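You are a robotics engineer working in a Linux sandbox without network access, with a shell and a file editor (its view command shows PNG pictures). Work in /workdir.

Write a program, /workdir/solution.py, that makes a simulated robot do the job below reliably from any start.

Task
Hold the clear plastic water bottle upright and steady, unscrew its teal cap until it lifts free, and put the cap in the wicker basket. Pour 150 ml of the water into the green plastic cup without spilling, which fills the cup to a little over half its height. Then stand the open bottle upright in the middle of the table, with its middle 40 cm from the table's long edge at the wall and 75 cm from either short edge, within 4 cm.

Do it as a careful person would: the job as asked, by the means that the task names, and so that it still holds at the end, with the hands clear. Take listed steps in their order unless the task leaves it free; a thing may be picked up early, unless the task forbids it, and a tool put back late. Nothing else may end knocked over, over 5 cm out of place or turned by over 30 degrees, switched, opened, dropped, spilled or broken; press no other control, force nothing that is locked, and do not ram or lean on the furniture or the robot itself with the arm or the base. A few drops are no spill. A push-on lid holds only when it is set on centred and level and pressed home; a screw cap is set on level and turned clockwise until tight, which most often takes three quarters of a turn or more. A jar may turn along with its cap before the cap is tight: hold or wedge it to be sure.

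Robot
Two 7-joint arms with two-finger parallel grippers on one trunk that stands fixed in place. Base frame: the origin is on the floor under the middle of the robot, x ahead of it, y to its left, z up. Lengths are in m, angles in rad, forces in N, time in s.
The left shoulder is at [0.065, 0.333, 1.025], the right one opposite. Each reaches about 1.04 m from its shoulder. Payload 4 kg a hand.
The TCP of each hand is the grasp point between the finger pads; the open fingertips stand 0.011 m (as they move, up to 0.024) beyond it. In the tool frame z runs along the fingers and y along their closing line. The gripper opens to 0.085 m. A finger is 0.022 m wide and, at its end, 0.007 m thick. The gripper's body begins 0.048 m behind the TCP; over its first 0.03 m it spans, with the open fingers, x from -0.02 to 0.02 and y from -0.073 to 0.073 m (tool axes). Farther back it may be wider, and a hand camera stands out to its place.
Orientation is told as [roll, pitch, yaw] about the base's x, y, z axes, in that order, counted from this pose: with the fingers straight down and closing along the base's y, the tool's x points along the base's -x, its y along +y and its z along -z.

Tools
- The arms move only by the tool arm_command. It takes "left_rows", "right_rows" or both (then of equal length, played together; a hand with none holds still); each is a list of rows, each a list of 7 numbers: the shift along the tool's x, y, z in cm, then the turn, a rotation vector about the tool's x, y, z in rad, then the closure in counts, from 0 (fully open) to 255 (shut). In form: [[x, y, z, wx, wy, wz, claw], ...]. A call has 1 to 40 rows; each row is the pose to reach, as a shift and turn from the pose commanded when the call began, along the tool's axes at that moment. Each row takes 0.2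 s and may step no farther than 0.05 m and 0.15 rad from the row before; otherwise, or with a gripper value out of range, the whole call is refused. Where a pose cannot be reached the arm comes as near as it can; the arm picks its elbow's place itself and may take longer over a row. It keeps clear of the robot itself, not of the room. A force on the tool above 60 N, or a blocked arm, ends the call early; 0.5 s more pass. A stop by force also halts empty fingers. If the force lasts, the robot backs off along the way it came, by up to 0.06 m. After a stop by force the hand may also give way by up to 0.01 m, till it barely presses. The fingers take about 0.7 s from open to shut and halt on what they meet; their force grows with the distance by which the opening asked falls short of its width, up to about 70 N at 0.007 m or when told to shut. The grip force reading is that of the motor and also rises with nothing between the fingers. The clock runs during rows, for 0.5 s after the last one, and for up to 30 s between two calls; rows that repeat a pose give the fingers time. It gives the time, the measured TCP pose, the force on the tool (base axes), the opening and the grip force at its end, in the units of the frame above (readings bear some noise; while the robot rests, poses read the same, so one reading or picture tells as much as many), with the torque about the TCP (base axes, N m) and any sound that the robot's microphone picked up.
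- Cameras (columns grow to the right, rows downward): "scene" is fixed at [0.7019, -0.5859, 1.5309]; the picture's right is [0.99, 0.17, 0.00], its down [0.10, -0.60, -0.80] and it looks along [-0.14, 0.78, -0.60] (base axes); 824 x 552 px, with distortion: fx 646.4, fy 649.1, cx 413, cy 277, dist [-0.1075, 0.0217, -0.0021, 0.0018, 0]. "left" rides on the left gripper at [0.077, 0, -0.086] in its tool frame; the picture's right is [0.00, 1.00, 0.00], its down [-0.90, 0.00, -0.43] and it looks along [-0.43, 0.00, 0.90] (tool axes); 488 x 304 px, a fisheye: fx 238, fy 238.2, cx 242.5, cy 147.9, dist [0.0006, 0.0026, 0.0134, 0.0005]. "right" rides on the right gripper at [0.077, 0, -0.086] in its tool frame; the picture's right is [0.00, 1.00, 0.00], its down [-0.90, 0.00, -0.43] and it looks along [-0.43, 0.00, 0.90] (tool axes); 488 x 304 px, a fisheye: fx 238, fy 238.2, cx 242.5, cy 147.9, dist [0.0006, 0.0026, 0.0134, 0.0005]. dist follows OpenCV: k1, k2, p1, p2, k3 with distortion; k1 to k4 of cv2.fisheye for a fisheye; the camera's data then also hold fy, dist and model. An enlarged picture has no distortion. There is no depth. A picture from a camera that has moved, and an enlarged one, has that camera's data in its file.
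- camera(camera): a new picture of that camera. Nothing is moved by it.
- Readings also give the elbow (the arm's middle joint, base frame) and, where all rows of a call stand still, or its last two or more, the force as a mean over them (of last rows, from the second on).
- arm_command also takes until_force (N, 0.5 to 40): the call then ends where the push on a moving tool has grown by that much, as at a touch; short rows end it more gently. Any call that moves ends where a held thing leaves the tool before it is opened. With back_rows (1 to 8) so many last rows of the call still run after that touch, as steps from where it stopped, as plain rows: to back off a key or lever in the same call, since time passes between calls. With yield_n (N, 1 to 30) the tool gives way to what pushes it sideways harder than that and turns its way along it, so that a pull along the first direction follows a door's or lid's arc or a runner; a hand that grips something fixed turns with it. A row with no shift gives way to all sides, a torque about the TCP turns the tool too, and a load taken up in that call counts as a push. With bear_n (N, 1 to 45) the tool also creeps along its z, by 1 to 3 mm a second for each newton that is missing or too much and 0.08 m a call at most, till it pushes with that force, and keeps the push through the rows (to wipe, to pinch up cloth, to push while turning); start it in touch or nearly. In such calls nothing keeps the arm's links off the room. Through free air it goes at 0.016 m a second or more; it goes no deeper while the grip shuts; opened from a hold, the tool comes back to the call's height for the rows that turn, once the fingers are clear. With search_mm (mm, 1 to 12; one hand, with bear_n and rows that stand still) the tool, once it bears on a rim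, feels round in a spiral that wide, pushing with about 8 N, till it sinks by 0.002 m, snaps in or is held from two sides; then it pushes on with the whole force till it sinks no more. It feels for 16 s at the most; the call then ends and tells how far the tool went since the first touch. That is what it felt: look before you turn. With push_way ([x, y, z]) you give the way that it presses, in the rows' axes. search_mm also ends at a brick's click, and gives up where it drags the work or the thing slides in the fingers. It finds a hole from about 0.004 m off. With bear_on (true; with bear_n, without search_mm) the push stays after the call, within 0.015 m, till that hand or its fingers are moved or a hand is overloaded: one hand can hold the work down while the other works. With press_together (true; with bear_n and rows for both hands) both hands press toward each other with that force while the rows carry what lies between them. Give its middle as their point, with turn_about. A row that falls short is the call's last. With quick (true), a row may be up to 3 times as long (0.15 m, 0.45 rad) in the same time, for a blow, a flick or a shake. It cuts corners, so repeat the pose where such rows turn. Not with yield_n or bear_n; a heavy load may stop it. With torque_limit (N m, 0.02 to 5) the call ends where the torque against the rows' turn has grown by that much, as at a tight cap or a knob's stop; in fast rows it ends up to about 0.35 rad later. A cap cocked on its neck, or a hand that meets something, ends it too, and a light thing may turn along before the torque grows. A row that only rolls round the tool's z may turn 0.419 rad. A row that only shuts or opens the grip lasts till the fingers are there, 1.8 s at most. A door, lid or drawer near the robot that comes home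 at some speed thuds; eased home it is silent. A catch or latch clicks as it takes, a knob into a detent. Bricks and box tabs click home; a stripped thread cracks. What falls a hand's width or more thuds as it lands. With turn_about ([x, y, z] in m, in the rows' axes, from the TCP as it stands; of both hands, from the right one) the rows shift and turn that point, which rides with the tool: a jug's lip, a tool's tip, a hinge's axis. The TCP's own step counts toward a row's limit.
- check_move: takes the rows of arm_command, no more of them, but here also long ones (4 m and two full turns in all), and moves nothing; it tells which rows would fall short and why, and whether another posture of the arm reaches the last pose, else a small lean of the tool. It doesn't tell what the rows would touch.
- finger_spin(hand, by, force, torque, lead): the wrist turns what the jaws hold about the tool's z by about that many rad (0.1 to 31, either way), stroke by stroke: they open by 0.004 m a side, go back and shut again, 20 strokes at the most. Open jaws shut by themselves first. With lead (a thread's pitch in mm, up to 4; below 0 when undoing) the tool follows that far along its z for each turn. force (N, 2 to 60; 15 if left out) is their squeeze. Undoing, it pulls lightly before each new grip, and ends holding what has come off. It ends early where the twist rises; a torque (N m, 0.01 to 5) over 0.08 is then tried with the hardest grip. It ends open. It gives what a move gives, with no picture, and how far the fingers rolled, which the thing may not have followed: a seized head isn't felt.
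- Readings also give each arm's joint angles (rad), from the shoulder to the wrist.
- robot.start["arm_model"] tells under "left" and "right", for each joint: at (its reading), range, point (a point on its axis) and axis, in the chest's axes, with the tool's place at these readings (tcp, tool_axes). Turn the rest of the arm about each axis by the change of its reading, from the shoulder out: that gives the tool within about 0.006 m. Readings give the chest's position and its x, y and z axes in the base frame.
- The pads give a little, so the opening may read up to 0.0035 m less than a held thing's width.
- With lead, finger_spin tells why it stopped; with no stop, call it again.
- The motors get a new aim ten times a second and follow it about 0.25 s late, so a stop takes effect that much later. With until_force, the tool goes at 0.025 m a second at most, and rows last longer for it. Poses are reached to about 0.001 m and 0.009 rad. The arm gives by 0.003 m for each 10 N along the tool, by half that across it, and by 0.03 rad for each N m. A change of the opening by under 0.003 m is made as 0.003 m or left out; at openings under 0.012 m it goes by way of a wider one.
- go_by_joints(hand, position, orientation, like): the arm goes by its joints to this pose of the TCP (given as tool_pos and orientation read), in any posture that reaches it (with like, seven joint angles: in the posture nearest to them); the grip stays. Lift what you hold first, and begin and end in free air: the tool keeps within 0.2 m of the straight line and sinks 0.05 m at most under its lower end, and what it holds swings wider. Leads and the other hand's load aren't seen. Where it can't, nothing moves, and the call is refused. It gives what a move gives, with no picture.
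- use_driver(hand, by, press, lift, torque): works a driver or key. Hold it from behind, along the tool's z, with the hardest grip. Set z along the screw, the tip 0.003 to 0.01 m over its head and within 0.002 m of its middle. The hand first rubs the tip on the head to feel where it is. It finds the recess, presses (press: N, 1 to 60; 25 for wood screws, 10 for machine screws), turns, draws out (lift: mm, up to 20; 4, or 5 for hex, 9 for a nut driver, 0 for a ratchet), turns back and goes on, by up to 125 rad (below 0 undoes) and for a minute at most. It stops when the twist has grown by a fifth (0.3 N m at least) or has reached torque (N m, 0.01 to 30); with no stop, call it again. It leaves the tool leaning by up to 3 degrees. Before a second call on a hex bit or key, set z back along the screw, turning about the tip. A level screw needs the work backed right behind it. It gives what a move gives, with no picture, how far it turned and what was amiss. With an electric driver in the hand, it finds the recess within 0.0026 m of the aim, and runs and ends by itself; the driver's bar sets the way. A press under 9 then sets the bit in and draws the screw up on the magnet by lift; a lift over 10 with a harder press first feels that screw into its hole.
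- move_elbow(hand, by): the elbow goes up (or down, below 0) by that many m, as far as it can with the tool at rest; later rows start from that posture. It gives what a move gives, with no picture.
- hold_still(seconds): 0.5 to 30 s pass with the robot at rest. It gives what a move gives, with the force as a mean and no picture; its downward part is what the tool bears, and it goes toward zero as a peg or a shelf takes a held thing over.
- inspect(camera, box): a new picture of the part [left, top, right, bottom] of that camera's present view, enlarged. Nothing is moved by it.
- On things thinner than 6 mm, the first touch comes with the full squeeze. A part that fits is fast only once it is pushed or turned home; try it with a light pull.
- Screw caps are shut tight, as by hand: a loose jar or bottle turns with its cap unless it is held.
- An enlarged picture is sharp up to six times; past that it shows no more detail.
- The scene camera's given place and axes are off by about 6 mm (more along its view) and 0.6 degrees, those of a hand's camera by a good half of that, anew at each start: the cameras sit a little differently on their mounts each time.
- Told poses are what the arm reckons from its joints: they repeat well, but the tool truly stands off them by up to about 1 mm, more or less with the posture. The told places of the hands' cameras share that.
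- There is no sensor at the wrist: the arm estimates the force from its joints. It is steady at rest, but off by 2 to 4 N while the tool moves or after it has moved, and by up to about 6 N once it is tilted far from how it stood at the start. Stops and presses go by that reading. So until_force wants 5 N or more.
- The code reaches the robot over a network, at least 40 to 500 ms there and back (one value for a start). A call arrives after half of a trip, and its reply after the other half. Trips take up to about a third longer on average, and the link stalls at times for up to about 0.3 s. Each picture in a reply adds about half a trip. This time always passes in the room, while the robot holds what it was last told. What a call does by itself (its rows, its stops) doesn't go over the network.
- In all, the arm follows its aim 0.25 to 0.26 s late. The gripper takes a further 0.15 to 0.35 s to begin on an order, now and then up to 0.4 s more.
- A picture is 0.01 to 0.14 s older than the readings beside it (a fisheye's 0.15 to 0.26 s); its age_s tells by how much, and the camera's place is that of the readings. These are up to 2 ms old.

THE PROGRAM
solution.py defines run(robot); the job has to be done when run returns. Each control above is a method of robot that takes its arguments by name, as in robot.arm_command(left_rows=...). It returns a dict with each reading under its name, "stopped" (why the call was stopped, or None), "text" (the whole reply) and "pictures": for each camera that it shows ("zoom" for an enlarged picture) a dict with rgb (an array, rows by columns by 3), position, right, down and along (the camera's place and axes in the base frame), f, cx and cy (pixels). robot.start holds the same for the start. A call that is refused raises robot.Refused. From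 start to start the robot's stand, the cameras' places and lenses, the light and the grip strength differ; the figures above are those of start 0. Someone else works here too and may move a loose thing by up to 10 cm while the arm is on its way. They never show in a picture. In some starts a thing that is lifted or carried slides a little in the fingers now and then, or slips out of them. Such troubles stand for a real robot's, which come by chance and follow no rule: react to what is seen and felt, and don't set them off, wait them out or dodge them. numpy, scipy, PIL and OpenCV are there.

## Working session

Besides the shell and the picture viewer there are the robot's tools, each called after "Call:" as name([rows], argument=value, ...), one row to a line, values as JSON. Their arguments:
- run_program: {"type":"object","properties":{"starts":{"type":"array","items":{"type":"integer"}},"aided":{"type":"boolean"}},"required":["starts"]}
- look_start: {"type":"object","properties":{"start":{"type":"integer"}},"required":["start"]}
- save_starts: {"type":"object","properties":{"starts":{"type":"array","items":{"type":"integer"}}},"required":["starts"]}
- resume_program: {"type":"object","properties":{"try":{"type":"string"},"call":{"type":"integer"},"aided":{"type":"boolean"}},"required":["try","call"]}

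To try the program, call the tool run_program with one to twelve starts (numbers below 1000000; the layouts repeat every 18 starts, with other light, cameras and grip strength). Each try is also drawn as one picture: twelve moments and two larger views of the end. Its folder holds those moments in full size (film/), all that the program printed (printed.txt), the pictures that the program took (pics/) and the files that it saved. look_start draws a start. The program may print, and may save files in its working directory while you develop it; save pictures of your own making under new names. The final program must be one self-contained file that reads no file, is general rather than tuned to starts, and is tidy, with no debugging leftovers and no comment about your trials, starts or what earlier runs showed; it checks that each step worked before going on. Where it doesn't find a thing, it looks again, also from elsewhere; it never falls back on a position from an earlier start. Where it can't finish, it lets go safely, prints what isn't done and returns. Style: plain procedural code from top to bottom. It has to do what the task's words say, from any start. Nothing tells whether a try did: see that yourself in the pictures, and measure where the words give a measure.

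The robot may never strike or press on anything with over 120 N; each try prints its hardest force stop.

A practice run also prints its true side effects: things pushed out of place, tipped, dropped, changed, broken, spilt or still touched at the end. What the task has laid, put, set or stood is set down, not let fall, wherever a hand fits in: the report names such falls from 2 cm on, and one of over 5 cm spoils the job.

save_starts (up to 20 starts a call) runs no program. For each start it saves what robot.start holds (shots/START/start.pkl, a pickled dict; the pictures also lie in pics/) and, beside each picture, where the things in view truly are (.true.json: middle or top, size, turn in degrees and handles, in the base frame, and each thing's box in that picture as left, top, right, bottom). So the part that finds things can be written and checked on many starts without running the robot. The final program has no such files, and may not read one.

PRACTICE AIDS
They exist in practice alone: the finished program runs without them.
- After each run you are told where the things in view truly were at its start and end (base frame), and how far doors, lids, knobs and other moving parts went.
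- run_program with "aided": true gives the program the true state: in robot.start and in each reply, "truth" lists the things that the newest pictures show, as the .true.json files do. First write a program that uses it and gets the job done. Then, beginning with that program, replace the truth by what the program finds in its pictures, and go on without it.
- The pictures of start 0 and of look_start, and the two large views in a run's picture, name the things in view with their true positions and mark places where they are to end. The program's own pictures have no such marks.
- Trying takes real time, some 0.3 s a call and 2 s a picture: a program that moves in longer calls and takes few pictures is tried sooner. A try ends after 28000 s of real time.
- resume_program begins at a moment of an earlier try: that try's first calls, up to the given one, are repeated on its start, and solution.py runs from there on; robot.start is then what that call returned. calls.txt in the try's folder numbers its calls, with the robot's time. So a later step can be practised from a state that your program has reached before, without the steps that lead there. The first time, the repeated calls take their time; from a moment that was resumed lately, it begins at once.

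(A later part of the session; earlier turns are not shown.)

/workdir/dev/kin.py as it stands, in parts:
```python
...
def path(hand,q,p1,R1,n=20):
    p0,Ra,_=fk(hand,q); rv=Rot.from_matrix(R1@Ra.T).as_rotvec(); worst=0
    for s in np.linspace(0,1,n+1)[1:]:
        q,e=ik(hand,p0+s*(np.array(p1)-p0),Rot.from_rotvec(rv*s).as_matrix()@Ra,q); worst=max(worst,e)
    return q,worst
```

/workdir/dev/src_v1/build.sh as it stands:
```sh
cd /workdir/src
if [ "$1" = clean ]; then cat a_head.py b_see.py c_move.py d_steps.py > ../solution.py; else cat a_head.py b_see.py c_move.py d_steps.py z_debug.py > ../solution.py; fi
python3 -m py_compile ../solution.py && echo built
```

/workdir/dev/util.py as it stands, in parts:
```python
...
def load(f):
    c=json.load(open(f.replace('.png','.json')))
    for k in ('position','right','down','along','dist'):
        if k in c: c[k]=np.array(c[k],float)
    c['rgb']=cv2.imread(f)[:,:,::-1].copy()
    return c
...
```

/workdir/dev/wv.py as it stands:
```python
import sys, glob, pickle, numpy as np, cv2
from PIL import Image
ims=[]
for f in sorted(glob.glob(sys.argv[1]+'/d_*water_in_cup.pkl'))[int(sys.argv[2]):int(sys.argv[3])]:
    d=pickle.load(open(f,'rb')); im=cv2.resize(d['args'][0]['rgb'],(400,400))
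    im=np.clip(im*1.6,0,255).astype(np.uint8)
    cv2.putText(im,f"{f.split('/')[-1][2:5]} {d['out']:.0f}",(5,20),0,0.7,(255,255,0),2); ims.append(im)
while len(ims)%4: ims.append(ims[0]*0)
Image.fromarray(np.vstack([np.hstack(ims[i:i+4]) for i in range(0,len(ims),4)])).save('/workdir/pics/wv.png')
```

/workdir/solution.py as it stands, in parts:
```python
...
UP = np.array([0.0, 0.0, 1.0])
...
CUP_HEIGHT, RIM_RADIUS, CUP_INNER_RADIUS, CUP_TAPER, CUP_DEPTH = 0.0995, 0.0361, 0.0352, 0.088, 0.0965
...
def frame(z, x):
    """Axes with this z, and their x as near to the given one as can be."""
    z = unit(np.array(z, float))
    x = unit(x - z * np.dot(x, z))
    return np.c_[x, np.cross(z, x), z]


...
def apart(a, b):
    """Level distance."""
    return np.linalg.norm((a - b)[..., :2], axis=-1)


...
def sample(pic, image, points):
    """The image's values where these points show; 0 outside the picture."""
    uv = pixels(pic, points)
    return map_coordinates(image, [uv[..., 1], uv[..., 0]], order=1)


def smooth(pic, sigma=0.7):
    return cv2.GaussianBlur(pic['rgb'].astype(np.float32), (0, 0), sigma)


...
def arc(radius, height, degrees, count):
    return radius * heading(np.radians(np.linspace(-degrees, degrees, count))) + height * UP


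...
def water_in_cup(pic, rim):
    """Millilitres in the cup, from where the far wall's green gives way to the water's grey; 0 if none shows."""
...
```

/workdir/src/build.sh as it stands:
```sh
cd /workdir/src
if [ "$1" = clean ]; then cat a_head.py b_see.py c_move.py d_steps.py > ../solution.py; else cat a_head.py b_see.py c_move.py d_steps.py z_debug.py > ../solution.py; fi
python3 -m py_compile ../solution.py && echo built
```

View /workdir/pics/wv.png

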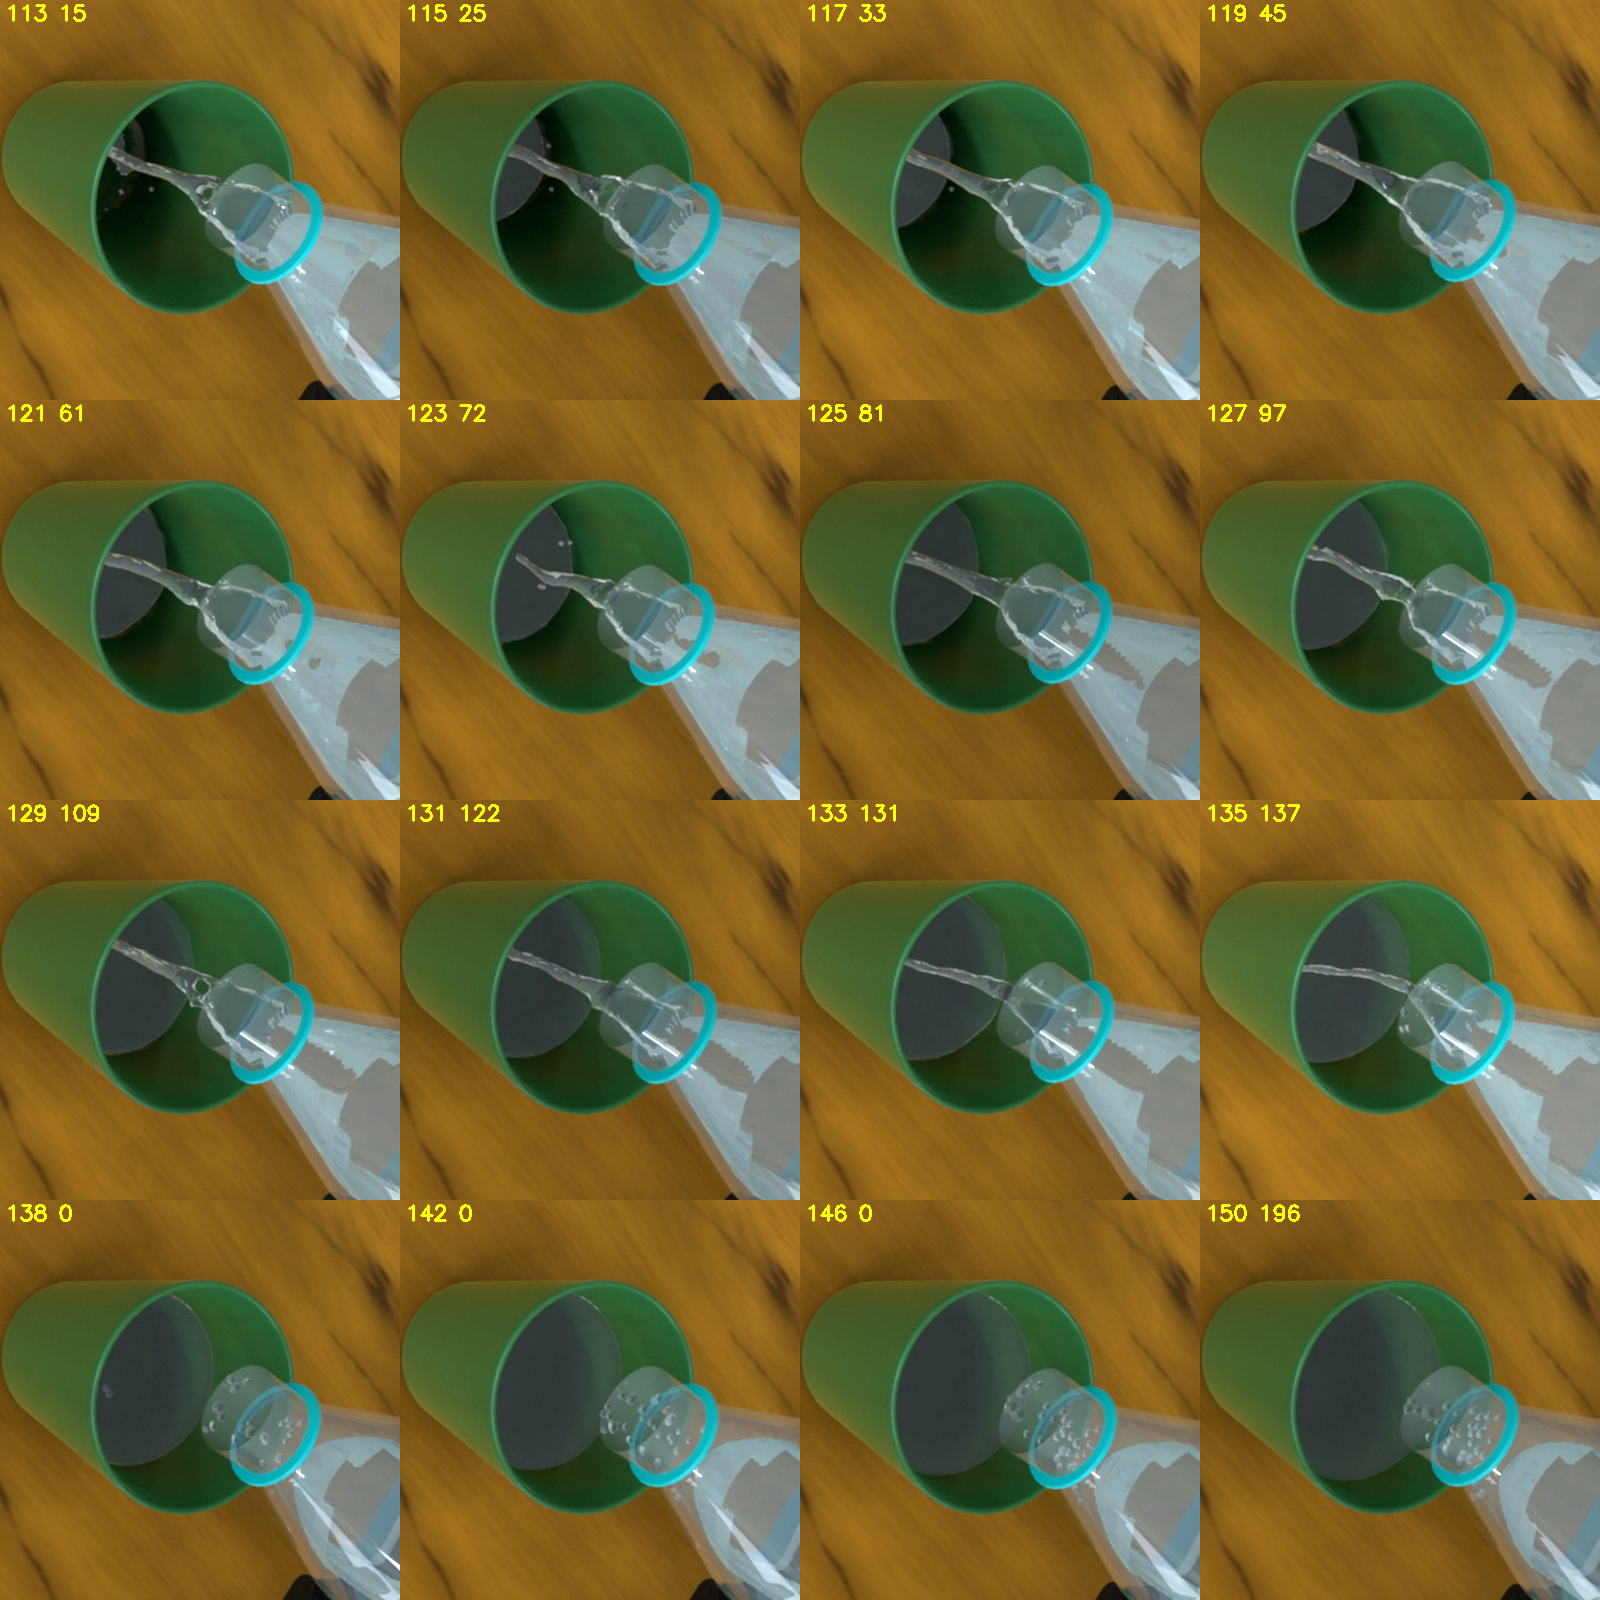

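```bash
cd /workdir; sh src/build.sh clean; cat > dev/gw.py <<'E'
import sys, glob, pickle, numpy as np, cv2
sys.path.insert(0,'/workdir')
import solution as S
from solution import *
def strips(pic, rim):
    """rgb over depth x angle, and mask"""
    img = smooth(pic, 1.0)
    far_side = arc(1, 0, 65, 27) @ frame(UP, rim - pic['position']).T
    depths = np.arange(0.015, CUP_DEPTH, 0.0002)[:, None, None]
    wall = rim + (CUP_INNER_RADIUS - CUP_TAPER * depths) * far_side - depths * UP
    sight = pic['position'] - wall
    shown = apart(wall + sight * depths / sight[..., 2:], rim) < CUP_INNER_RADIUS - 0.0015
    return np.stack([sample(pic, img[..., k], wall) for k in range(3)], -1), shown
if __name__ == '__main__':
    data = {}
    for run in sorted(glob.glob('runs/0[56]*_start*')):
        fs = sorted(glob.glob(run + '/d_*water_in_cup.pkl'))
        if not fs: continue
        rows = []
        for f in fs:
            d = pickle.load(open(f, 'rb'))
            if len(d['args']) != 2: continue
            s, m = strips(*d['args'])
            rows.append((int(f.split('/')[-1][2:5]), d['out'], s.astype(np.float32), m))
        if rows: data[run[5:]] = rows
    pickle.dump(data, open('dev/strips.pkl', 'wb'))
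    print(len(data), sum(map(len, data.values())))
E
python3 dev/gw.py
cat > dev/gw2.py <<'E'
import pickle, numpy as np
data = pickle.load(open('dev/strips.pkl','rb'))
def old(s,m):
    r,g,b = np.moveaxis(s,-1,0)
    im = np.clip((g-r)/(r+g+b+10),0,0.22)
    p = np.array([np.median(row[ok]) for row,ok in zip(im,m) if ok.sum()>8])
    st = np.convolve(p, np.repeat([-1,1],8)/8,'valid')
    return st.max()
for k,rows in data.items():
    print(k, ' '.join(f"{o:.0f}:{old(s,m):.3f}" for n,o,s,m in rows[-5:]))
E
python3 dev/gw2.py
```

```text
built
40 1013
055_start30 103:0.111 119:0.104 132:0.093 144:0.088 154:0.084
055_start31 112:0.107 124:0.089 133:0.090 144:0.100 153:0.092
055_start32 101:0.120 115:0.116 128:0.112 138:0.114 149:0.105
055_start33 92:0.111 109:0.114 129:0.104 141:0.100 153:0.096
056_start34 114:0.105 126:0.096 136:0.077 145:0.082 154:0.082
056_start36 92:0.109 114:0.107 132:0.094 144:0.102 154:0.100
056_start37 95:0.133 113:0.112 132:0.121 143:0.103 154:0.106
056_start38 105:0.122 118:0.092 130:0.115 139:0.107 150:0.106
056_start39 112:0.112 123:0.081 130:0.109 140:0.076 149:0.087
056_start40 95:0.117 115:0.107 132:0.091 146:0.095 160:0.091
056_start41 108:0.090 118:0.083 132:0.078 141:0.085 154:0.079
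060_start42 98:0.120 111:0.124 125:0.106 138:0.111 154:0.100
060_start43 108:0.104 118:0.093 130:0.089 141:0.090 154:0.088
060_start44 103:0.122 112:0.124 120:0.112 132:0.108 144:0.101
060_start45 93:0.128 106:0.104 122:0.104 134:0.103 151:0.099
060_start46 85:0.109 105:0.105 118:0.120 135:0.109 144:0.102
060_start47 115:0.098 126:0.100 135:0.100 142:0.097 151:0.097
060_start48 95:0.123 108:0.120 124:0.105 140:0.102 152:0.103
060_start49 109:0.117 120:0.109 128:0.102 136:0.097 146:0.104
060_start50 75:0.156 94:0.140 112:0.108 132:0.102 147:0.110
060_start51 73:0.129 91:0.120 110:0.113 130:0.114 144:0.107
060_start52 116:0.099 124:0.090 132:0.082 141:0.084 149:0.088
060_start53 94:0.117 108:0.116 122:0.106 135:0.087 146:0.094
061_start0 107:0.115 120:0.099 133:0.106 143:0.095 154:0.087
061_start1 88:0.115 103:0.123 121:0.099 136:0.104 151:0.103
061_start2 107:0.098 120:0.103 130:0.110 139:0.106 149:0.098
061_start3 96:0.119 113:0.097 126:0.095 138:0.101 151:0.091
061_start4 112:0.116 124:0.100 133:0.110 143:0.118 151:0.115
061_start5 114:0.088 121:0.102 133:0.088 141:0.106 150:0.102
061_start6 112:0.086 122:0.106 133:0.094 143:0.087 153:0.090
061_start7 108:0.098 118:0.108 131:0.099 141:0.103 148:0.100
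062_start0 91:0.110 105:0.113 123:0.108 133:0.098 148:0.090
062_start1 91:0.108 107:0.112 124:0.095 135:0.107 149:0.082
062_start10 136:0.051 0:0.044 0:0.049 0:0.048 219:0.061
062_start11 138:0.053 0:0.049 0:0.043 0:0.047 219:0.058
062_start2 100:0.115 113:0.092 126:0.091 136:0.097 148:0.087
062_start3 94:0.127 110:0.113 124:0.109 139:0.092 150:0.102
062_start5 112:0.121 125:0.103 133:0.099 139:0.112 148:0.106
062_start6 137:0.056 0:0.046 0:0.048 0:0.049 196:0.052
062_start9 87:0.115 104:0.093 122:0.072 136:0.057 153:0.052
```

```bash
cd /workdir; cat > dev/gw3.py <<'E'
import pickle, numpy as np
from PIL import Image
import cv2
data = pickle.load(open('dev/strips.pkl','rb'))
def prof(im,m): return np.array([np.median(row[ok]) for row,ok in zip(im,m) if ok.sum()>8])
np.set_printoptions(precision=3, suppress=True, linewidth=220)
for k,i in (('062_start6',-4),('062_start10',-4),('060_start49',-1),('056_start41',-1),('060_start49',14),('060_start48',3)):
    n,o,s,m = data[k][i]
    r,g,b = np.moveaxis(s,-1,0)
    print(k,n,round(o))
    for name,im in (('r',r),('g',g),('b',b)):
        print(' ',name, np.round(prof(im,m)[::12]).astype(int))
E
python3 dev/gw3.py
```

```text
062_start6 138 0
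  r [28 28 29 29 30 30 30 29 29 28 28 30 34 33 34 33 33 31 31 31 30 30 29 29 29 29 29 29 29 29 29 29 29 29]
  g [57 55 54 54 55 55 54 53 53 51 50 50 45 46 46 44 43 42 41 39 37 36 35 35 34 34 34 34 34 35 35 35 35 35]
  b [29 28 27 27 28 28 27 27 26 25 25 29 38 38 38 38 37 37 36 36 35 34 34 34 34 34 34 34 34 34 34 34 34 34]
062_start10 139 0
  r [25 26 27 28 28 28 28 27 27 26 31 34 34 34 33 32 32 31 31 30 30 29 29 29 29 29 29 29 29 29 29 29 29 29]
  g [49 48 47 47 48 47 46 45 44 42 44 42 43 43 44 43 42 41 39 38 36 34 34 33 33 32 32 32 33 33 33 33 33 33]
  b [23 23 22 21 22 22 21 20 20 19 27 35 35 35 35 35 35 34 34 33 33 32 32 32 32 32 31 31 31 32 32 32 32 32]
060_start49 120 146
  r [25 26 25 24 25 26 23 21 22 21 20 30 40 40 39 39 39 38 38 38 37 37 36 36 36 36 36 36 37 37 37 36 36 37]
  g [57 57 55 55 55 54 53 51 52 49 48 51 50 51 50 50 49 47 45 44 42 41 40 39 40 39 39 39 39 40 40 40 41 41]
  b [30 30 29 28 28 28 26 26 27 24 24 32 44 43 43 43 42 42 41 40 40 39 39 39 39 38 39 39 39 39 39 38 39 39]
056_start41 139 154
  r [25 24 24 24 24 23 23 23 23 20 30 34 34 34 34 34 34 33 33 32 32 32 32 32 31 32 32 31 32 32 32 32 31 32]
  g [62 61 59 59 58 57 57 56 55 52 54 51 50 50 51 48 48 46 44 42 41 40 39 39 38 39 38 38 39 39 39 39 39 39]
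  b [35 35 34 33 33 32 32 31 31 29 42 46 45 46 46 45 45 43 43 42 42 41 42 41 41 41 41 41 41 41 41 41 40 40]
060_start49 97 47
  r [26 26 26 26 25 28 26 25 27 20 24 21 20 20 19 20 18 14 13 14 12 10  8  9  8  7 12  7  5 13 18 23 42 39]
  g [59 57 59 57 54 56 56 54 54 50 52 50 49 49 47 46 43 40 38 37 33 28 26 24 23 20 19 15 11 16 17 24 42 43]
  b [30 29 31 29 29 30 29 28 28 25 27 25 24 24 23 21 21 18 17 17 15 12 10  9  9  6  6  5  4  4  8 17 40 41]
060_start48 75 12
  r [26 26 26 24 25 23 23 21 21 21 19 18 18 17 16 16 14 13 12 10  9  7  5  3  3  3  2  2  2  1  1  1  7 10]
  g [58 57 56 56 54 53 51 51 50 49 47 45 44 43 41 40 38 36 33 30 27 24 19 14 13 12 10  9  8  7  7  7 10 12]
  b [31 31 30 29 28 28 27 26 25 25 24 23 23 22 20 20 18 17 16 13 12  9  7  4  4  3  3  3  2  2  2  2  4  8]
```

```bash
cd /workdir; cat > dev/gw4.py <<'E'
import pickle, numpy as np
data = pickle.load(open('dev/strips.pkl','rb'))
R0,T,D=0.0352,0.088,0.0965
depths=np.arange(0.015,D,0.0002)
def vol(i):
    d=depths[i+8]-0.0001; top,bot=R0-T*d,R0-T*D
    return 1e6*np.pi/3*(D-d)*(top*top+top*bot+bot*bot)
def est(f,s,m):
    r,g,b = np.moveaxis(s,-1,0)
    im=f(r,g,b)
    p = np.array([np.median(row[ok]) for row,ok in zip(im,m) if ok.sum()>8])
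    st = np.convolve(p, np.repeat([-1,1],8)/8,'valid')
    i=st.argmax(); rest=st.copy(); rest[max(0,i-20):i+20]=0
    return vol(i), st.max(), rest.max()
F={'old':lambda r,g,b: np.clip((g-r)/(r+g+b+10),0,0.22),
   'gb':lambda r,g,b: (g-b)/(r+g+b+10),
   'b/g':lambda r,g,b: -b/(g+10),
   'b/g5':lambda r,g,b: -b/(g+5),
   'b/g20':lambda r,g,b: -b/(g+20),
   'rb/g':lambda r,g,b: -(r+b)/2/(g+10),
   }
import sys
for name,f in F.items():
    fin=[];empty=[];mid=[];dv=[]
    for k,rows in data.items():
        e=[est(f,s,m) for n,o,s,m in rows]
        o=np.array([x[1] for x in rows])
        # true onset: last zero before steady rise
        hi=np.argmax(o>55)
        fin+= [(x[1],x[2]) for x in e[hi:]]
        dv+=[x[0]-oo for x,oo in zip(e[hi:],o[hi:]) if oo>0]
        empty+=[x[1] for x in e[:max(hi-7,1)]]
    fin=np.array(fin); dv=np.array(dv)
    print(f"{name:6s} water step min {fin[:,0].min():.3f} p5 {np.percentile(fin[:,0],5):.3f} med {np.median(fin[:,0]):.3f} | second max {fin[:,1].max():.3f} ratio min {(fin[:,0]/fin[:,1]).min():.2f} | empty max {max(empty):.3f} p95 {np.percentile(empty,95):.3f} | dv {dv.mean():.2f} {dv.std():.2f} {abs(dv).max():.1f}")
f=F['b/g']
for k,rows in data.items():
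    e=[est(f,s,m) for n,o,s,m in rows]
    print(k[4:], ' '.join(f"{v:.0f}" if sc>0.12 else '.' for v,sc,_ in e), '| old', round(rows[-1][1]))
E
python3 dev/gw4.py
```

```text
old    water step min 0.043 p5 0.056 med 0.108 | second max 0.022 ratio min 2.60 | empty max 0.113 p95 0.023 | dv 0.06 0.17 0.6
gb     water step min 0.078 p5 0.092 med 0.118 | second max 0.095 ratio min 1.54 | empty max 0.081 p95 0.041 | dv 0.37 0.83 3.3
b/g    water step min 0.131 p5 0.154 med 0.197 | second max 0.154 ratio min 1.58 | empty max 0.209 p95 0.067 | dv -0.35 0.96 5.2
b/g5   water step min 0.143 p5 0.167 med 0.214 | second max 0.162 ratio min 1.63 | empty max 0.231 p95 0.081 | dv -0.32 0.90 3.8
b/g20  water step min 0.110 p5 0.130 med 0.175 | second max 0.139 ratio min 1.49 | empty max 0.170 p95 0.049 | dv -0.39 1.02 5.7
rb/g   water step min 0.111 p5 0.143 med 0.200 | second max 0.079 ratio min 2.68 | empty max 0.184 p95 0.067 | dv -0.12 0.82 4.3
start30 . . . . . . . . . . . . . . 11 25 42 60 76 87 103 119 132 144 155 | old 154
start31 . . . . . . . . . . . . . . 15 26 35 54 68 82 97 113 124 134 144 153 | old 153
start32 . . . . . . . . . . . . . . 21 26 43 57 71 88 100 115 128 138 149 | old 149
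start33 . . . . . . . . . . . . . . 17 36 52 76 92 109 128 141 153 | old 153
start34 . . . . . . . . . . . . . 8 16 26 42 57 70 86 99 114 127 137 146 154 | old 154
start36 . . . . . . . . . . . . . . 17 32 51 73 91 114 132 144 155 | old 154
start37 . . . . . . . . . . . . . . 11 37 56 74 94 113 132 144 154 | old 154
start38 . . . . . . . . . . . . . . 23 27 42 57 73 88 104 118 130 140 151 | old 150
start39 . . . . . . . . . . . . . . 13 21 32 40 61 81 91 101 112 123 130 141 149 | old 149
start40 . . . . . . . . . . . . . 9 26 39 56 76 95 114 132 145 160 | old 160
start41 . . . . . . . . . . . . . . . 27 34 47 55 72 84 97 107 119 133 142 156 | old 154
start42 . . . . . . . . . . . . . . 11 24 37 55 68 83 97 110 123 138 154 | old 154
start43 . . . . . . . . . . . . . . 14 28 39 57 72 86 97 108 119 130 141 154 | old 154
start44 . . . . . . . . . . . . . 5 19 25 36 49 58 74 91 102 111 119 132 143 | old 144
start45 . . . . . . . . . . . . . . 14 26 37 53 67 80 92 106 121 134 152 | old 151
start46 . . . . . . . . . . . . . . 19 33 51 69 84 104 118 135 144 | old 144
start47 . . . . . . . . . . . . . . 10 27 39 50 65 79 90 103 115 125 135 142 151 | old 151
start48 . . . 9 . . . . . . . . . . 15 17 30 43 61 79 95 108 125 139 152 | old 152
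start49 . . . . . . . . . . . . . 11 15 21 25 39 57 75 95 107 118 128 136 146 | old 146
start50 . . . . . . . . . . . . . . 22 33 55 75 92 111 131 146 | old 147
start51 . . . . . . . . . . . . . . 27 33 57 72 90 111 130 144 | old 144
start52 . . . . . . . . . . . . . 5 14 23 36 50 61 78 87 101 114 125 132 141 149 | old 149
start53 . . . . . . . . . . . . . 12 12 32 42 59 76 93 108 122 136 146 | old 146
start0 . . . . . . . . . . . . . . 19 31 42 58 74 91 107 121 133 143 155 | old 154
start1 . . . . . . . . . . . . . 6 20 30 38 55 73 89 103 121 136 152 | old 151
start2 . . 4 4 4 4 4 4 4 4 4 4 4 . 10 13 31 43 59 70 81 92 107 119 130 139 149 | old 149
start3 . . . . . . . . . . . . . 4 12 27 42 62 80 96 114 127 138 152 | old 151
start4 . . . . . . . . . . . . . . 8 19 30 44 59 73 88 99 111 124 133 144 151 | old 151
start5 . . . . . . . . . . . . . . 4 15 28 44 62 76 87 99 112 121 133 141 151 | old 150
start6 . . . . . . . . . . . . . . 13 20 29 43 59 74 86 99 111 122 132 143 153 | old 153
start7 . . . . . . . . . . . . . . 6 27 36 49 61 80 95 107 118 130 141 148 | old 148
start0 . . . . . . . . . . . . . . 17 30 44 55 73 91 106 123 134 149 | old 148
start1 . . . . . . . . . . . . . . 14 28 41 61 74 91 106 122 134 149 | old 149
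start10 . . . . . . . . . . . . . . 8 27 37 56 69 88 103 115 126 137 154 175 196 219 | old 219
start11 . . . . . . . . . . . . . . 16 22 31 47 63 77 88 99 112 126 138 150 176 201 220 | old 219
start2 . . . . . . . . . . . . . . 15 17 31 45 61 74 85 100 113 127 136 149 | old 148
start3 . . . . . . . . . . . . . . 17 24 45 60 76 93 109 125 140 150 | old 150
start5 . . . . . . . . . . . . . . 8 23 31 46 59 72 86 99 111 124 133 140 148 | old 148
start6 . . . . . . . . . . . . . . 5 17 30 45 59 71 80 94 107 121 130 137 145 161 179 198 | old 196
start9 . . . . . . . . . . . . . 10 13 31 46 68 85 103 121 136 153 | old 153
```

```bash
cd /workdir; cat > dev/gw5.py <<'E'
import pickle, numpy as np
data = pickle.load(open('dev/strips.pkl','rb'))
R0,T,D=0.0352,0.088,0.0965
depths=np.arange(0.015,D,0.0002)
d=depths[8:]-0.0001; top,bot=R0-T*d,R0-T*D
V=1e6*np.pi/3*(D-d)*(top*top+top*bot+bot*bot)
def steps(f,s,m):
    im=f(*np.moveaxis(s,-1,0))
    p = np.array([np.median(row[ok]) for row,ok in zip(im,m) if ok.sum()>8])
    return np.convolve(p, np.repeat([-1,1],8)/8,'valid')
f=lambda r,g,b: -(r+b)/2/(g+10)
bins=[0,15,25,40,60,100,140,200,300]
false=np.zeros(len(bins)-1); true=np.ones(len(bins)-1)
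for k,rows in data.items():
    st=[steps(f,s,m) for n,o,s,m in rows]
    v=np.array([V[x.argmax()] if x.max()>0.1 else 0 for x in st])
    hi=np.argmax(v>55)
    for i,x in enumerate(st):
        VV=V[:len(x)]
        above = VV>v[i]+15 if i>=hi-3 else VV>(0 if i<hi-6 else 45)
        for j in range(len(bins)-1):
            sel=above&(VV>=bins[j])&(VV<bins[j+1])
            if sel.any(): false[j]=max(false[j],x[sel].max())
            if i>=hi-3 and bins[j]<v[i]<=bins[j+1]: true[j]=min(true[j],x.max())
print(bins); print('false',false.round(3)); print('true ',true.round(3))
E
python3 dev/gw5.py; for s in 10 1 5 6; do echo == $s; awk '/PRELUDE DONE/{p=1} p' runs/062_start$s/log.txt | grep -n "MOVED\|>> " | tr '\n' ' '; echo; done; awk '/PRELUDE DONE/{p=1} p' runs/062_start10/log.txt | sed -n '10,50p' | cut -c1-200
```

```text
[0, 15, 25, 40, 60, 100, 140, 200, 300]
false [0.184 0.154 0.135 0.104 0.03  0.019 0.026 0.079]
true  [0.149 0.154 0.156 0.187 0.174 0.118 0.111 0.126]
== 10
2:>> survey 13:>> take_bottle 15:>> approach_bottle 22:   !!MOVED plastic cup [0.598, -0.059, 0.84] [0.602, -0.06, 0.84] -91.0 28:   !!MOVED plastic cup [0.602, -0.06, 0.84] [0.606, -0.063, 0.84] -96.0 35:>> carry_bottle 38:>> set_bottle_down 41:>> take_bottle 47:>> sight_cap 54:>> twist_cap_off 63:>> stow_cap 77:>> pour 78:>> line_up_with_cup 81:>> carry_bottle 89:>> carry_bottle 101:>> pour_most 194:>> top_up 220:>> stand_upright 225:>> stand_bottle_in_the_middle 226:>> carry_bottle 229:>> set_bottle_down 
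== 1
2:>> survey 13:>> take_bottle 15:>> approach_bottle 33:>> carry_bottle 36:>> set_bottle_down 39:>> take_bottle 45:>> sight_cap 52:>> twist_cap_off 61:>> stow_cap 75:>> pour 76:>> line_up_with_cup 79:>> carry_bottle 92:>> pour_most 177:>> top_up 191:>> stand_upright 196:>> stand_bottle_in_the_middle 197:>> carry_bottle 200:>> set_bottle_down 
== 5
2:>> survey 16:>> take_bottle 18:>> approach_bottle 36:>> carry_bottle 39:>> set_bottle_down 42:>> take_bottle 48:>> sight_cap 55:>> twist_cap_off 64:>> stow_cap 78:>> pour 79:>> line_up_with_cup 82:>> carry_bottle 95:>> pour_most 192:>> top_up 206:>> stand_upright 211:>> stand_bottle_in_the_middle 212:>> carry_bottle 215:>> set_bottle_down 
== 6
2:>> survey 13:>> take_bottle 15:>> approach_bottle 33:>> carry_bottle 36:>> set_bottle_down 40:>> take_bottle 46:>> sight_cap 53:>> twist_cap_off 62:>> stow_cap 76:>> pour 77:>> line_up_with_cup 80:>> carry_bottle 93:>> pour_most 194:>> top_up 220:>> stand_upright 225:>> stand_bottle_in_the_middle 226:>> carry_bottle 229:>> set_bottle_down 
  #19 find_basket -> [0.646  0.3452 0.7953 0.    ] cpu=0.16
  #20 48.2 go_ r n=0 p=[0.4898, 0.0, 1.1652] c=0 w=0.0851 g=0.1 F=[0.6, -2.3, 5.6] Mz=0.16 q=[1.0, 0.3, -0.2, 2.3, -1.0, -1.3, 0.5] B=[0.67, 0.07, 0.906] tilt=0 yaw=-90.0 inR=[-259.  -33.  191.] cap=[
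  #21 49.4 arm l n=2 p=[0.4198, 0.2, 1.3262] c=0 w=0.0851 g=0.0 F=[1.57, 0.15, 1.37] Mz=-0.35 q=[0.4, -0.3, -0.3, 1.6, 0.5, 1.1, -0.7] B=[0.67, 0.07, 0.906] tilt=0 yaw=-90.0 inR=[-259.  -33.  190.] ca
>> take_bottle
  #22 50.5 arm r n=2 p=[0.49, -0.0002, 1.1653] c=0 w=0.0851 g=0.1 F=[0.41, -2.23, 5.44] Mz=0.13 q=[1.0, 0.3, -0.2, 2.3, -1.0, -1.3, 0.5] B=[0.67, 0.07, 0.906] tilt=0 yaw=-90.0 inR=[-259.  -33.  190.] 
>> approach_bottle
  #23 51.9 arm r n=4 p=[0.5515, 0.041, 1.1151] c=0 w=0.0851 g=0.0 F=[-1.3, -1.1, 5.6] Mz=0.25 q=[0.9, 0.5, -0.2, 2.2, -0.8, -1.3, 0.4] B=[0.67, 0.07, 0.906] tilt=0 yaw=-90.0 inR=[-209.    2.  122.] ca
  #24 53.9 arm r n=6 p=[0.5513, 0.0423, 0.965] c=0 w=0.0851 g=0.1 F=[0.9, -1.2, 5.9] Mz=0.35 q=[0.9, 0.9, -0.1, 2.2, -0.7, -1.6, 0.1] B=[0.67, 0.07, 0.906] tilt=0 yaw=-90.0 inR=[-59.   4. 122.] cap=[0
  #25 find_cup -> None cpu=0.01
  #25 find_basket -> [0.646  0.3452 0.7953 0.    ] cpu=0.17
  #26 find_bottle -> [0.6627 0.0673 0.7953] cpu=0.02
  #26 fit_label -> (array([0.6666, 0.0699, 0.7904]), np.float32(0.060616918)) cpu=0.03
   !!MOVED plastic cup [0.598, -0.059, 0.84] [0.602, -0.06, 0.84] -91.0
  #27 56.2 arm r n=4 p=[0.5993, 0.0518, 0.8905] c=0 w=0.0851 g=0.0 F=[-0.1, -1.1, 6.0] Mz=0.01 q=[0.9, 1.1, -0.1, 2.0, -0.6, -1.6, 0.0] B=[0.67, 0.07, 0.906] tilt=0 yaw=-90.0 inR=[16.  1. 73.] cap=[0.
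  #28 find_cup -> [ 0.636  -0.0923  0.7953] cpu=0.01
  #28 find_basket -> [0.646  0.3452 0.7953 0.    ] cpu=0.16
  #29 find_bottle -> [0.6666 0.0699 0.7904] cpu=0.02
  #29 fit_label -> (array([0.6684, 0.0698, 0.7881]), np.float32(0.08684322)) cpu=0.04
   !!MOVED plastic cup [0.602, -0.06, 0.84] [0.606, -0.063, 0.84] -96.0
  #30 58.1 arm r n=2 p=[0.6115, 0.0532, 0.8884] c=0 w=0.0851 g=0.0 F=[-1.0, -0.9, 5.1] Mz=-0.06 q=[0.8, 1.1, -0.0, 2.0, -0.6, -1.6, 0.1] B=[0.67, 0.07, 0.906] tilt=0 yaw=-90.0 inR=[18. -1. 61.] cap=[0
  #31 59.9 arm r n=6 p=[0.6681, 0.0704, 0.888] c=0 w=0.0851 g=0.2 F=[-1.3, -0.7, 5.7] Mz=0.12 q=[0.8, 1.2, -0.0, 1.8, -0.5, -1.4, 0.1] B=[0.67, 0.07, 0.906] tilt=0 yaw=-90.0 inR=[18.  1.  2.] cap=[0.6
  #32 fit_label -> (array([0.6684, 0.0698, 0.7893]), np.float32(0.07969124)) cpu=0.04
  #33 61.2 arm r n=1 p=[0.6677, 0.0705, 0.8882] c=0 w=0.0851 g=0.1 F=[-1.4, -0.4, 5.6] Mz=0.09 q=[0.8, 1.2, -0.0, 1.8, -0.5, -1.4, 0.1] B=[0.67, 0.07, 0.906] tilt=0 yaw=-90.0 inR=[18.  1.  2.] cap=[0.
  #34 62.6 arm r n=2 p=[0.6679, 0.0701, 0.8883] c=68 w=0.0635 g=6.5 F=[-1.22, -0.97, 5.64] Mz=0.08 q=[0.8, 1.2, -0.0, 1.8, -0.5, -1.4, 0.1] B=[0.67, 0.071, 0.907] tilt=0 yaw=-89.0 inR=[19. -0.  2.] ca
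  #35 63.8 arm r n=2 p=[0.6679, 0.0701, 0.8883] c=64 w=0.0635 g=7.0 F=[-1.29, -1.32, 5.45] Mz=0.1 q=[0.8, 1.2, -0.0, 1.8, -0.5, -1.4, 0.1] B=[0.67, 0.071, 0.907] tilt=0 yaw=-89.0 inR=[19. -0.  2.] cap
>> carry_bottle
  #36 65.1 arm r n=3 p=[0.668, 0.0704, 0.9179] c=64 w=0.0635 g=6.9 F=[-0.2, -1.2, 0.9] Mz=0.07 q=[0.8, 1.1, -0.0, 1.8, -0.5, -1.4, 0.1] B=[0.67, 0.071, 0.936] tilt=0 yaw=-89.0 inR=[18. -0.  2.] cap=[0
  #37 66.8 arm r n=5 p=[0.5961, 0.1049, 0.9177] c=64 w=0.0635 g=7.7 F=[1.4, -0.5, 1.5] Mz=0.09 q=[0.9, 1.1, -0.1, 1.9, -0.7, -1.5, 0.2] B=[0.598, 0.106, 0.936] tilt=0 yaw=-89.0 inR=[18. -1.  2.] cap=[
>> set_bottle_down
  #38 70.2 arm r n=17 p=[0.5967, 0.1047, 0.8883] c=64 w=0.0635 g=6.4 F=[0.4, -0.7, 4.5] Mz=0.07 q=[0.9, 1.2, -0.1, 1.9, -0.7, -1.5, 0.1] B=[0.599, 0.105, 0.907] tilt=0 yaw=-89.0 inR=[19.  0.  2.] cap=
  #39 fit_label -> (array([0.5991, 0.1053, 0.7882]), np.float32(0.057925824)) cpu=0.03
>> take_bottle
  #40 72.0 arm r n=2 p=[0.5955, 0.1053, 0.8886] c=0 w=0.0851 g=0.0 F=[0.82, -0.97, 5.28] Mz=0.04 q=[0.9, 1.1, -0.1, 1.9, -0.7, -1.5, 0.1] B=[0.599, 0.106, 0.906] tilt=0 yaw=-89.0 inR=[17.  0.  4.] cap
  #41 fit_label -> (array([0.5967, 0.1053, 0.7893]), np.float32(0.07816845)) cpu=0.04
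  #42 73.4 arm r n=1 p=[0.5975, 0.1054, 0.888] c=0 w=0.0851 g=0.0 F=[0.2, 0.0, 4.2] Mz=-0.03 q=[0.9, 1.1, -0.1, 1.9, -0.7, -1.5, 0.1] B=[0.599, 0.106, 0.906] tilt=0 yaw=-89.0 inR=[18. -0.  2.] cap=[0.
  #43 74.9 arm r n=2 p=[0.5975, 0.1053, 0.8883] c=68 w=0.0635 g=6.7 F=[0.35, -0.24, 4.25] Mz=0.07 q=[0.9, 1.1, -0.1, 1.9, -0.7, -1.5, 0.1] B=[0.599, 0.106, 0.906] tilt=0 yaw=-89.0 inR=[18. -0.  2.] ca
  #44 75.9 arm r n=2 p=[0.5975, 0.1053, 0.8883] c=64 w=0.0635 g=6.3 F=[0.39, -0.34, 4.57] Mz=0.09 q=[0.9, 1.1, -0.1, 1.9, -0.7, -1.5, 0.1] B=[0.599, 0.106, 0.906] tilt=0 yaw=-89.0 inR=[18. -0.  2.] ca
>> sight_cap
  #45 78.8 go_ l n=0 p=[0.45, 0.2497, 1.2083] c=0 w=0.0851 g=0.0 F=[1.5, 0.7, 0.4] Mz=-0.02 q=[0.4, 0.2, 0.4, 1.1, -0.1, 1.8, -0.1] B=[0.599, 0.106, 0.906] tilt=0 yaw=-89.0 inR=[18. -0.  2.] cap=[0.59
  #46 81.5 arm l n=10 p=[0.5968, 0.1051, 1.0845] c=0 w=0.0851 g=0.0 F=[1.2, 1.4, 1.4] Mz=0.11 q=[0.5, 0.7, 0.3, 0.7, -0.2, 1.7, -0.3] B=[0.599, 0.106, 0.906] tilt=0 yaw=-89.0 inR=[18. -0.  2.] cap=[0.
  #48 fit_cap -> (array([0.5994, 0.1053, 1.0266]), np.float32(0.35243767)) cpu=0.02
```

```bash
cd /workdir; grep -H "find_table" runs/062_start*/log.txt | cut -c1-120; awk '/>> stand_bottle_in/{p=1} p' runs/062_start6/log.txt | cut -c1-220; cat > dev/gw6.py <<'E'
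exec(open('dev/gw5.py').read().split("bins=")[0])
for k,rows in data.items():
    for i,(n,o,s,m) in enumerate(rows):
        x=steps(f,s,m); VV=V[:len(x)]; v=V[x.argmax()] if x.max()>0.1 else 0
        sel=VV>max(200,v+15)
        if x[sel].max()>0.04: print(k,n,round(v),x[sel].max().round(3),VV[sel][x[sel].argmax()].round())
E
python3 dev/gw6.py | head -40
```

```text
runs/062_start0/log.txt:  #4 find_table -> [0.8438 0.1511 0.7953] cpu=0.01
runs/062_start0/log.txt:  #30 find_table -> [0.8438 0.1515 0.7956] cpu=0.01
runs/062_start1/log.txt:  #4 find_table -> [0.7881 0.1097 0.795 ] cpu=0.01
runs/062_start1/log.txt:  #33 find_table -> [0.7902 0.1108 0.7957] cpu=0.01
runs/062_start10/log.txt:  #4 find_table -> [0.8464 0.1053 0.7954] cpu=0.01
runs/062_start10/log.txt:  #19 find_table -> [0.846  0.1052 0.7953] cpu=0.01
runs/062_start11/log.txt:  #4 find_table -> [0.7964 0.1104 0.7976] cpu=0.01
runs/062_start11/log.txt:  #19 find_table -> [0.8001 0.1169 0.7914] cpu=0.01
runs/062_start2/log.txt:  #4 find_table -> [0.848  0.0966 0.8005] cpu=0.01
runs/062_start2/log.txt:  #31 find_table -> [0.8486 0.0966 0.8006] cpu=0.01
runs/062_start3/log.txt:  #4 find_table -> [0.8438 0.164  0.795 ] cpu=0.01
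runs/062_start3/log.txt:  #30 find_table -> [0.8449 0.1639 0.7953] cpu=0.01
runs/062_start4/log.txt:  #4 find_table -> [0.7999 0.0933 0.7982] cpu=0.01
runs/062_start5/log.txt:  #4 find_table -> [0.845  0.1007 0.7961] cpu=0.01
runs/062_start5/log.txt:  #31 find_table -> [0.8487 0.1068 0.7909] cpu=0.01
runs/062_start6/log.txt:  #4 find_table -> [0.844  0.1637 0.7951] cpu=0.01
runs/062_start6/log.txt:  #19 find_table -> [0.8497 0.1758 0.7844] cpu=0.01
runs/062_start7/log.txt:  #4 find_table -> [0.7933 0.1017 0.793 ] cpu=0.01
runs/062_start8/log.txt:  #4 find_table -> [0.8382 0.0987 0.7944] cpu=0.01
runs/062_start9/log.txt:  #4 find_table -> [0.7972 0.1015 0.7931] cpu=0.01
runs/062_start9/log.txt:  #19 find_table -> [0.7957 0.1021 0.7948] cpu=0.01
>> stand_bottle_in_the_middle
>> carry_bottle
  #157 225.7 arm r n=6 p=[0.7004, -0.1021, 1.0346] c=64 w=0.0637 g=6.3 F=[-0.3, 0.6, -0.7] Mz=-0.19 q=[0.4, 0.7, 0.0, 2.1, -0.2, -1.3, 0.0] B=[0.703, -0.102, 1.052] tilt=0 yaw=-60.0 inR=[17.  1.  3.] cap=[0.625, 0.406, 0
  #158 230.5 arm r n=21 p=[0.8587, 0.1971, 1.0332] c=64 w=0.0637 g=6.3 F=[0.7, 1.3, 0.1] Mz=-0.07 q=[0.7, 1.2, 0.0, 0.9, -0.8, -0.6, 0.7] B=[0.861, 0.197, 1.051] tilt=0 yaw=-59.0 inR=[18.  1.  2.] cap=[0.625, 0.406, 0.80
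>> set_bottle_down
  #159 232.6 arm r n=8 p=[0.8582, 0.1968, 0.9339] c=64 w=0.0637 g=6.6 F=[-0.1, 1.4, 0.7] Mz=-0.03 q=[0.7, 1.4, 0.1, 0.8, -0.7, -0.7, 0.5] B=[0.861, 0.197, 0.952] tilt=0 yaw=-59.0 inR=[18.  1.  3.] cap=[0.625, 0.406, 0.80
  #160 237.2 arm r n=22 p=[0.8598, 0.1969, 0.8887] c=64 w=0.0637 g=6.3 F=[-0.2, 1.4, 2.3] Mz=0.01 q=[0.7, 1.4, 0.1, 0.8, -0.7, -0.8, 0.5] B=[0.862, 0.197, 0.907] tilt=0 yaw=-59.0 inR=[18.  0.  2.] cap=[0.625, 0.406, 0.80
  #161 fit_label -> (array([0.8617, 0.1975, 0.7887]), np.float32(0.048754767)) cpu=0.04
  #162 238.8 arm r n=2 p=[0.8587, 0.1968, 0.889] c=0 w=0.0853 g=0.1 F=[-0.1, 0.84, 2.0] Mz=0.01 q=[0.7, 1.4, 0.1, 0.8, -0.7, -0.8, 0.5] B=[0.861, 0.197, 0.906] tilt=0 yaw=-59.0 inR=[17.  0.  2.] cap=[0.625, 0.406, 0.806]
  #163 241.2 arm r n=9 p=[0.7431, 0.1657, 0.8893] c=0 w=0.0853 g=0.2 F=[0.3, 2.0, 1.6] Mz=-0.32 q=[0.8, 1.3, 0.0, 1.3, -0.6, -1.1, 0.3] B=[0.861, 0.197, 0.906] tilt=0 yaw=-59.0 inR=[ 17.   1. 122.] cap=[0.625, 0.406, 0.8
  #164 find_bottle -> [0.8592 0.1975 0.7891] cpu=0.01
  #165 243.4 arm r n=8 p=[0.7434, 0.1657, 1.0881] c=0 w=0.0853 g=0.0 F=[0.7, 2.3, 0.1] Mz=-0.29 q=[0.9, 0.9, 0.1, 1.4, -0.8, -0.8, 0.5] B=[0.861, 0.197, 0.906] tilt=0 yaw=-59.0 inR=[-182.    1.  122.] cap=[0.625, 0.406, 
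061_start4 111 0 0.071 229.0
061_start4 117 18 0.058 229.0
061_start4 121 46 0.061 229.0
061_start4 123 59 0.065 221.0
061_start4 125 72 0.073 224.0
061_start4 131 111 0.079 221.0
061_start4 133 123 0.049 211.0Traceback (most recent call last):
  File "/workdir/dev/gw6.py", line 6, in <module>
    if x[sel].max()>0.04: print(k,n,round(v),x[sel].max().round(3),VV[sel][x[sel].argmax()].round())
       ~~~~~~~~~~^^
    return umr_maximum(a, axis, None, out, keepdims, initial, where)
ValueError: zero-size array to reduction operation maximum which has no identity
```

```bash
cd /workdir; python3 dev/wv.py runs/061_start4 -16 -8; sed -i 's/if x\[sel\].max()>0.04/if sel.any() and x[sel].max()>0.04/' dev/gw6.py; python3 dev/gw6.py | head -40
```

```text
061_start4 111 0 0.071 229.0
061_start4 117 18 0.058 229.0
061_start4 121 46 0.061 229.0
061_start4 123 59 0.065 221.0
061_start4 125 72 0.073 224.0
061_start4 131 111 0.079 221.0
061_start4 133 123 0.049 211.0
```

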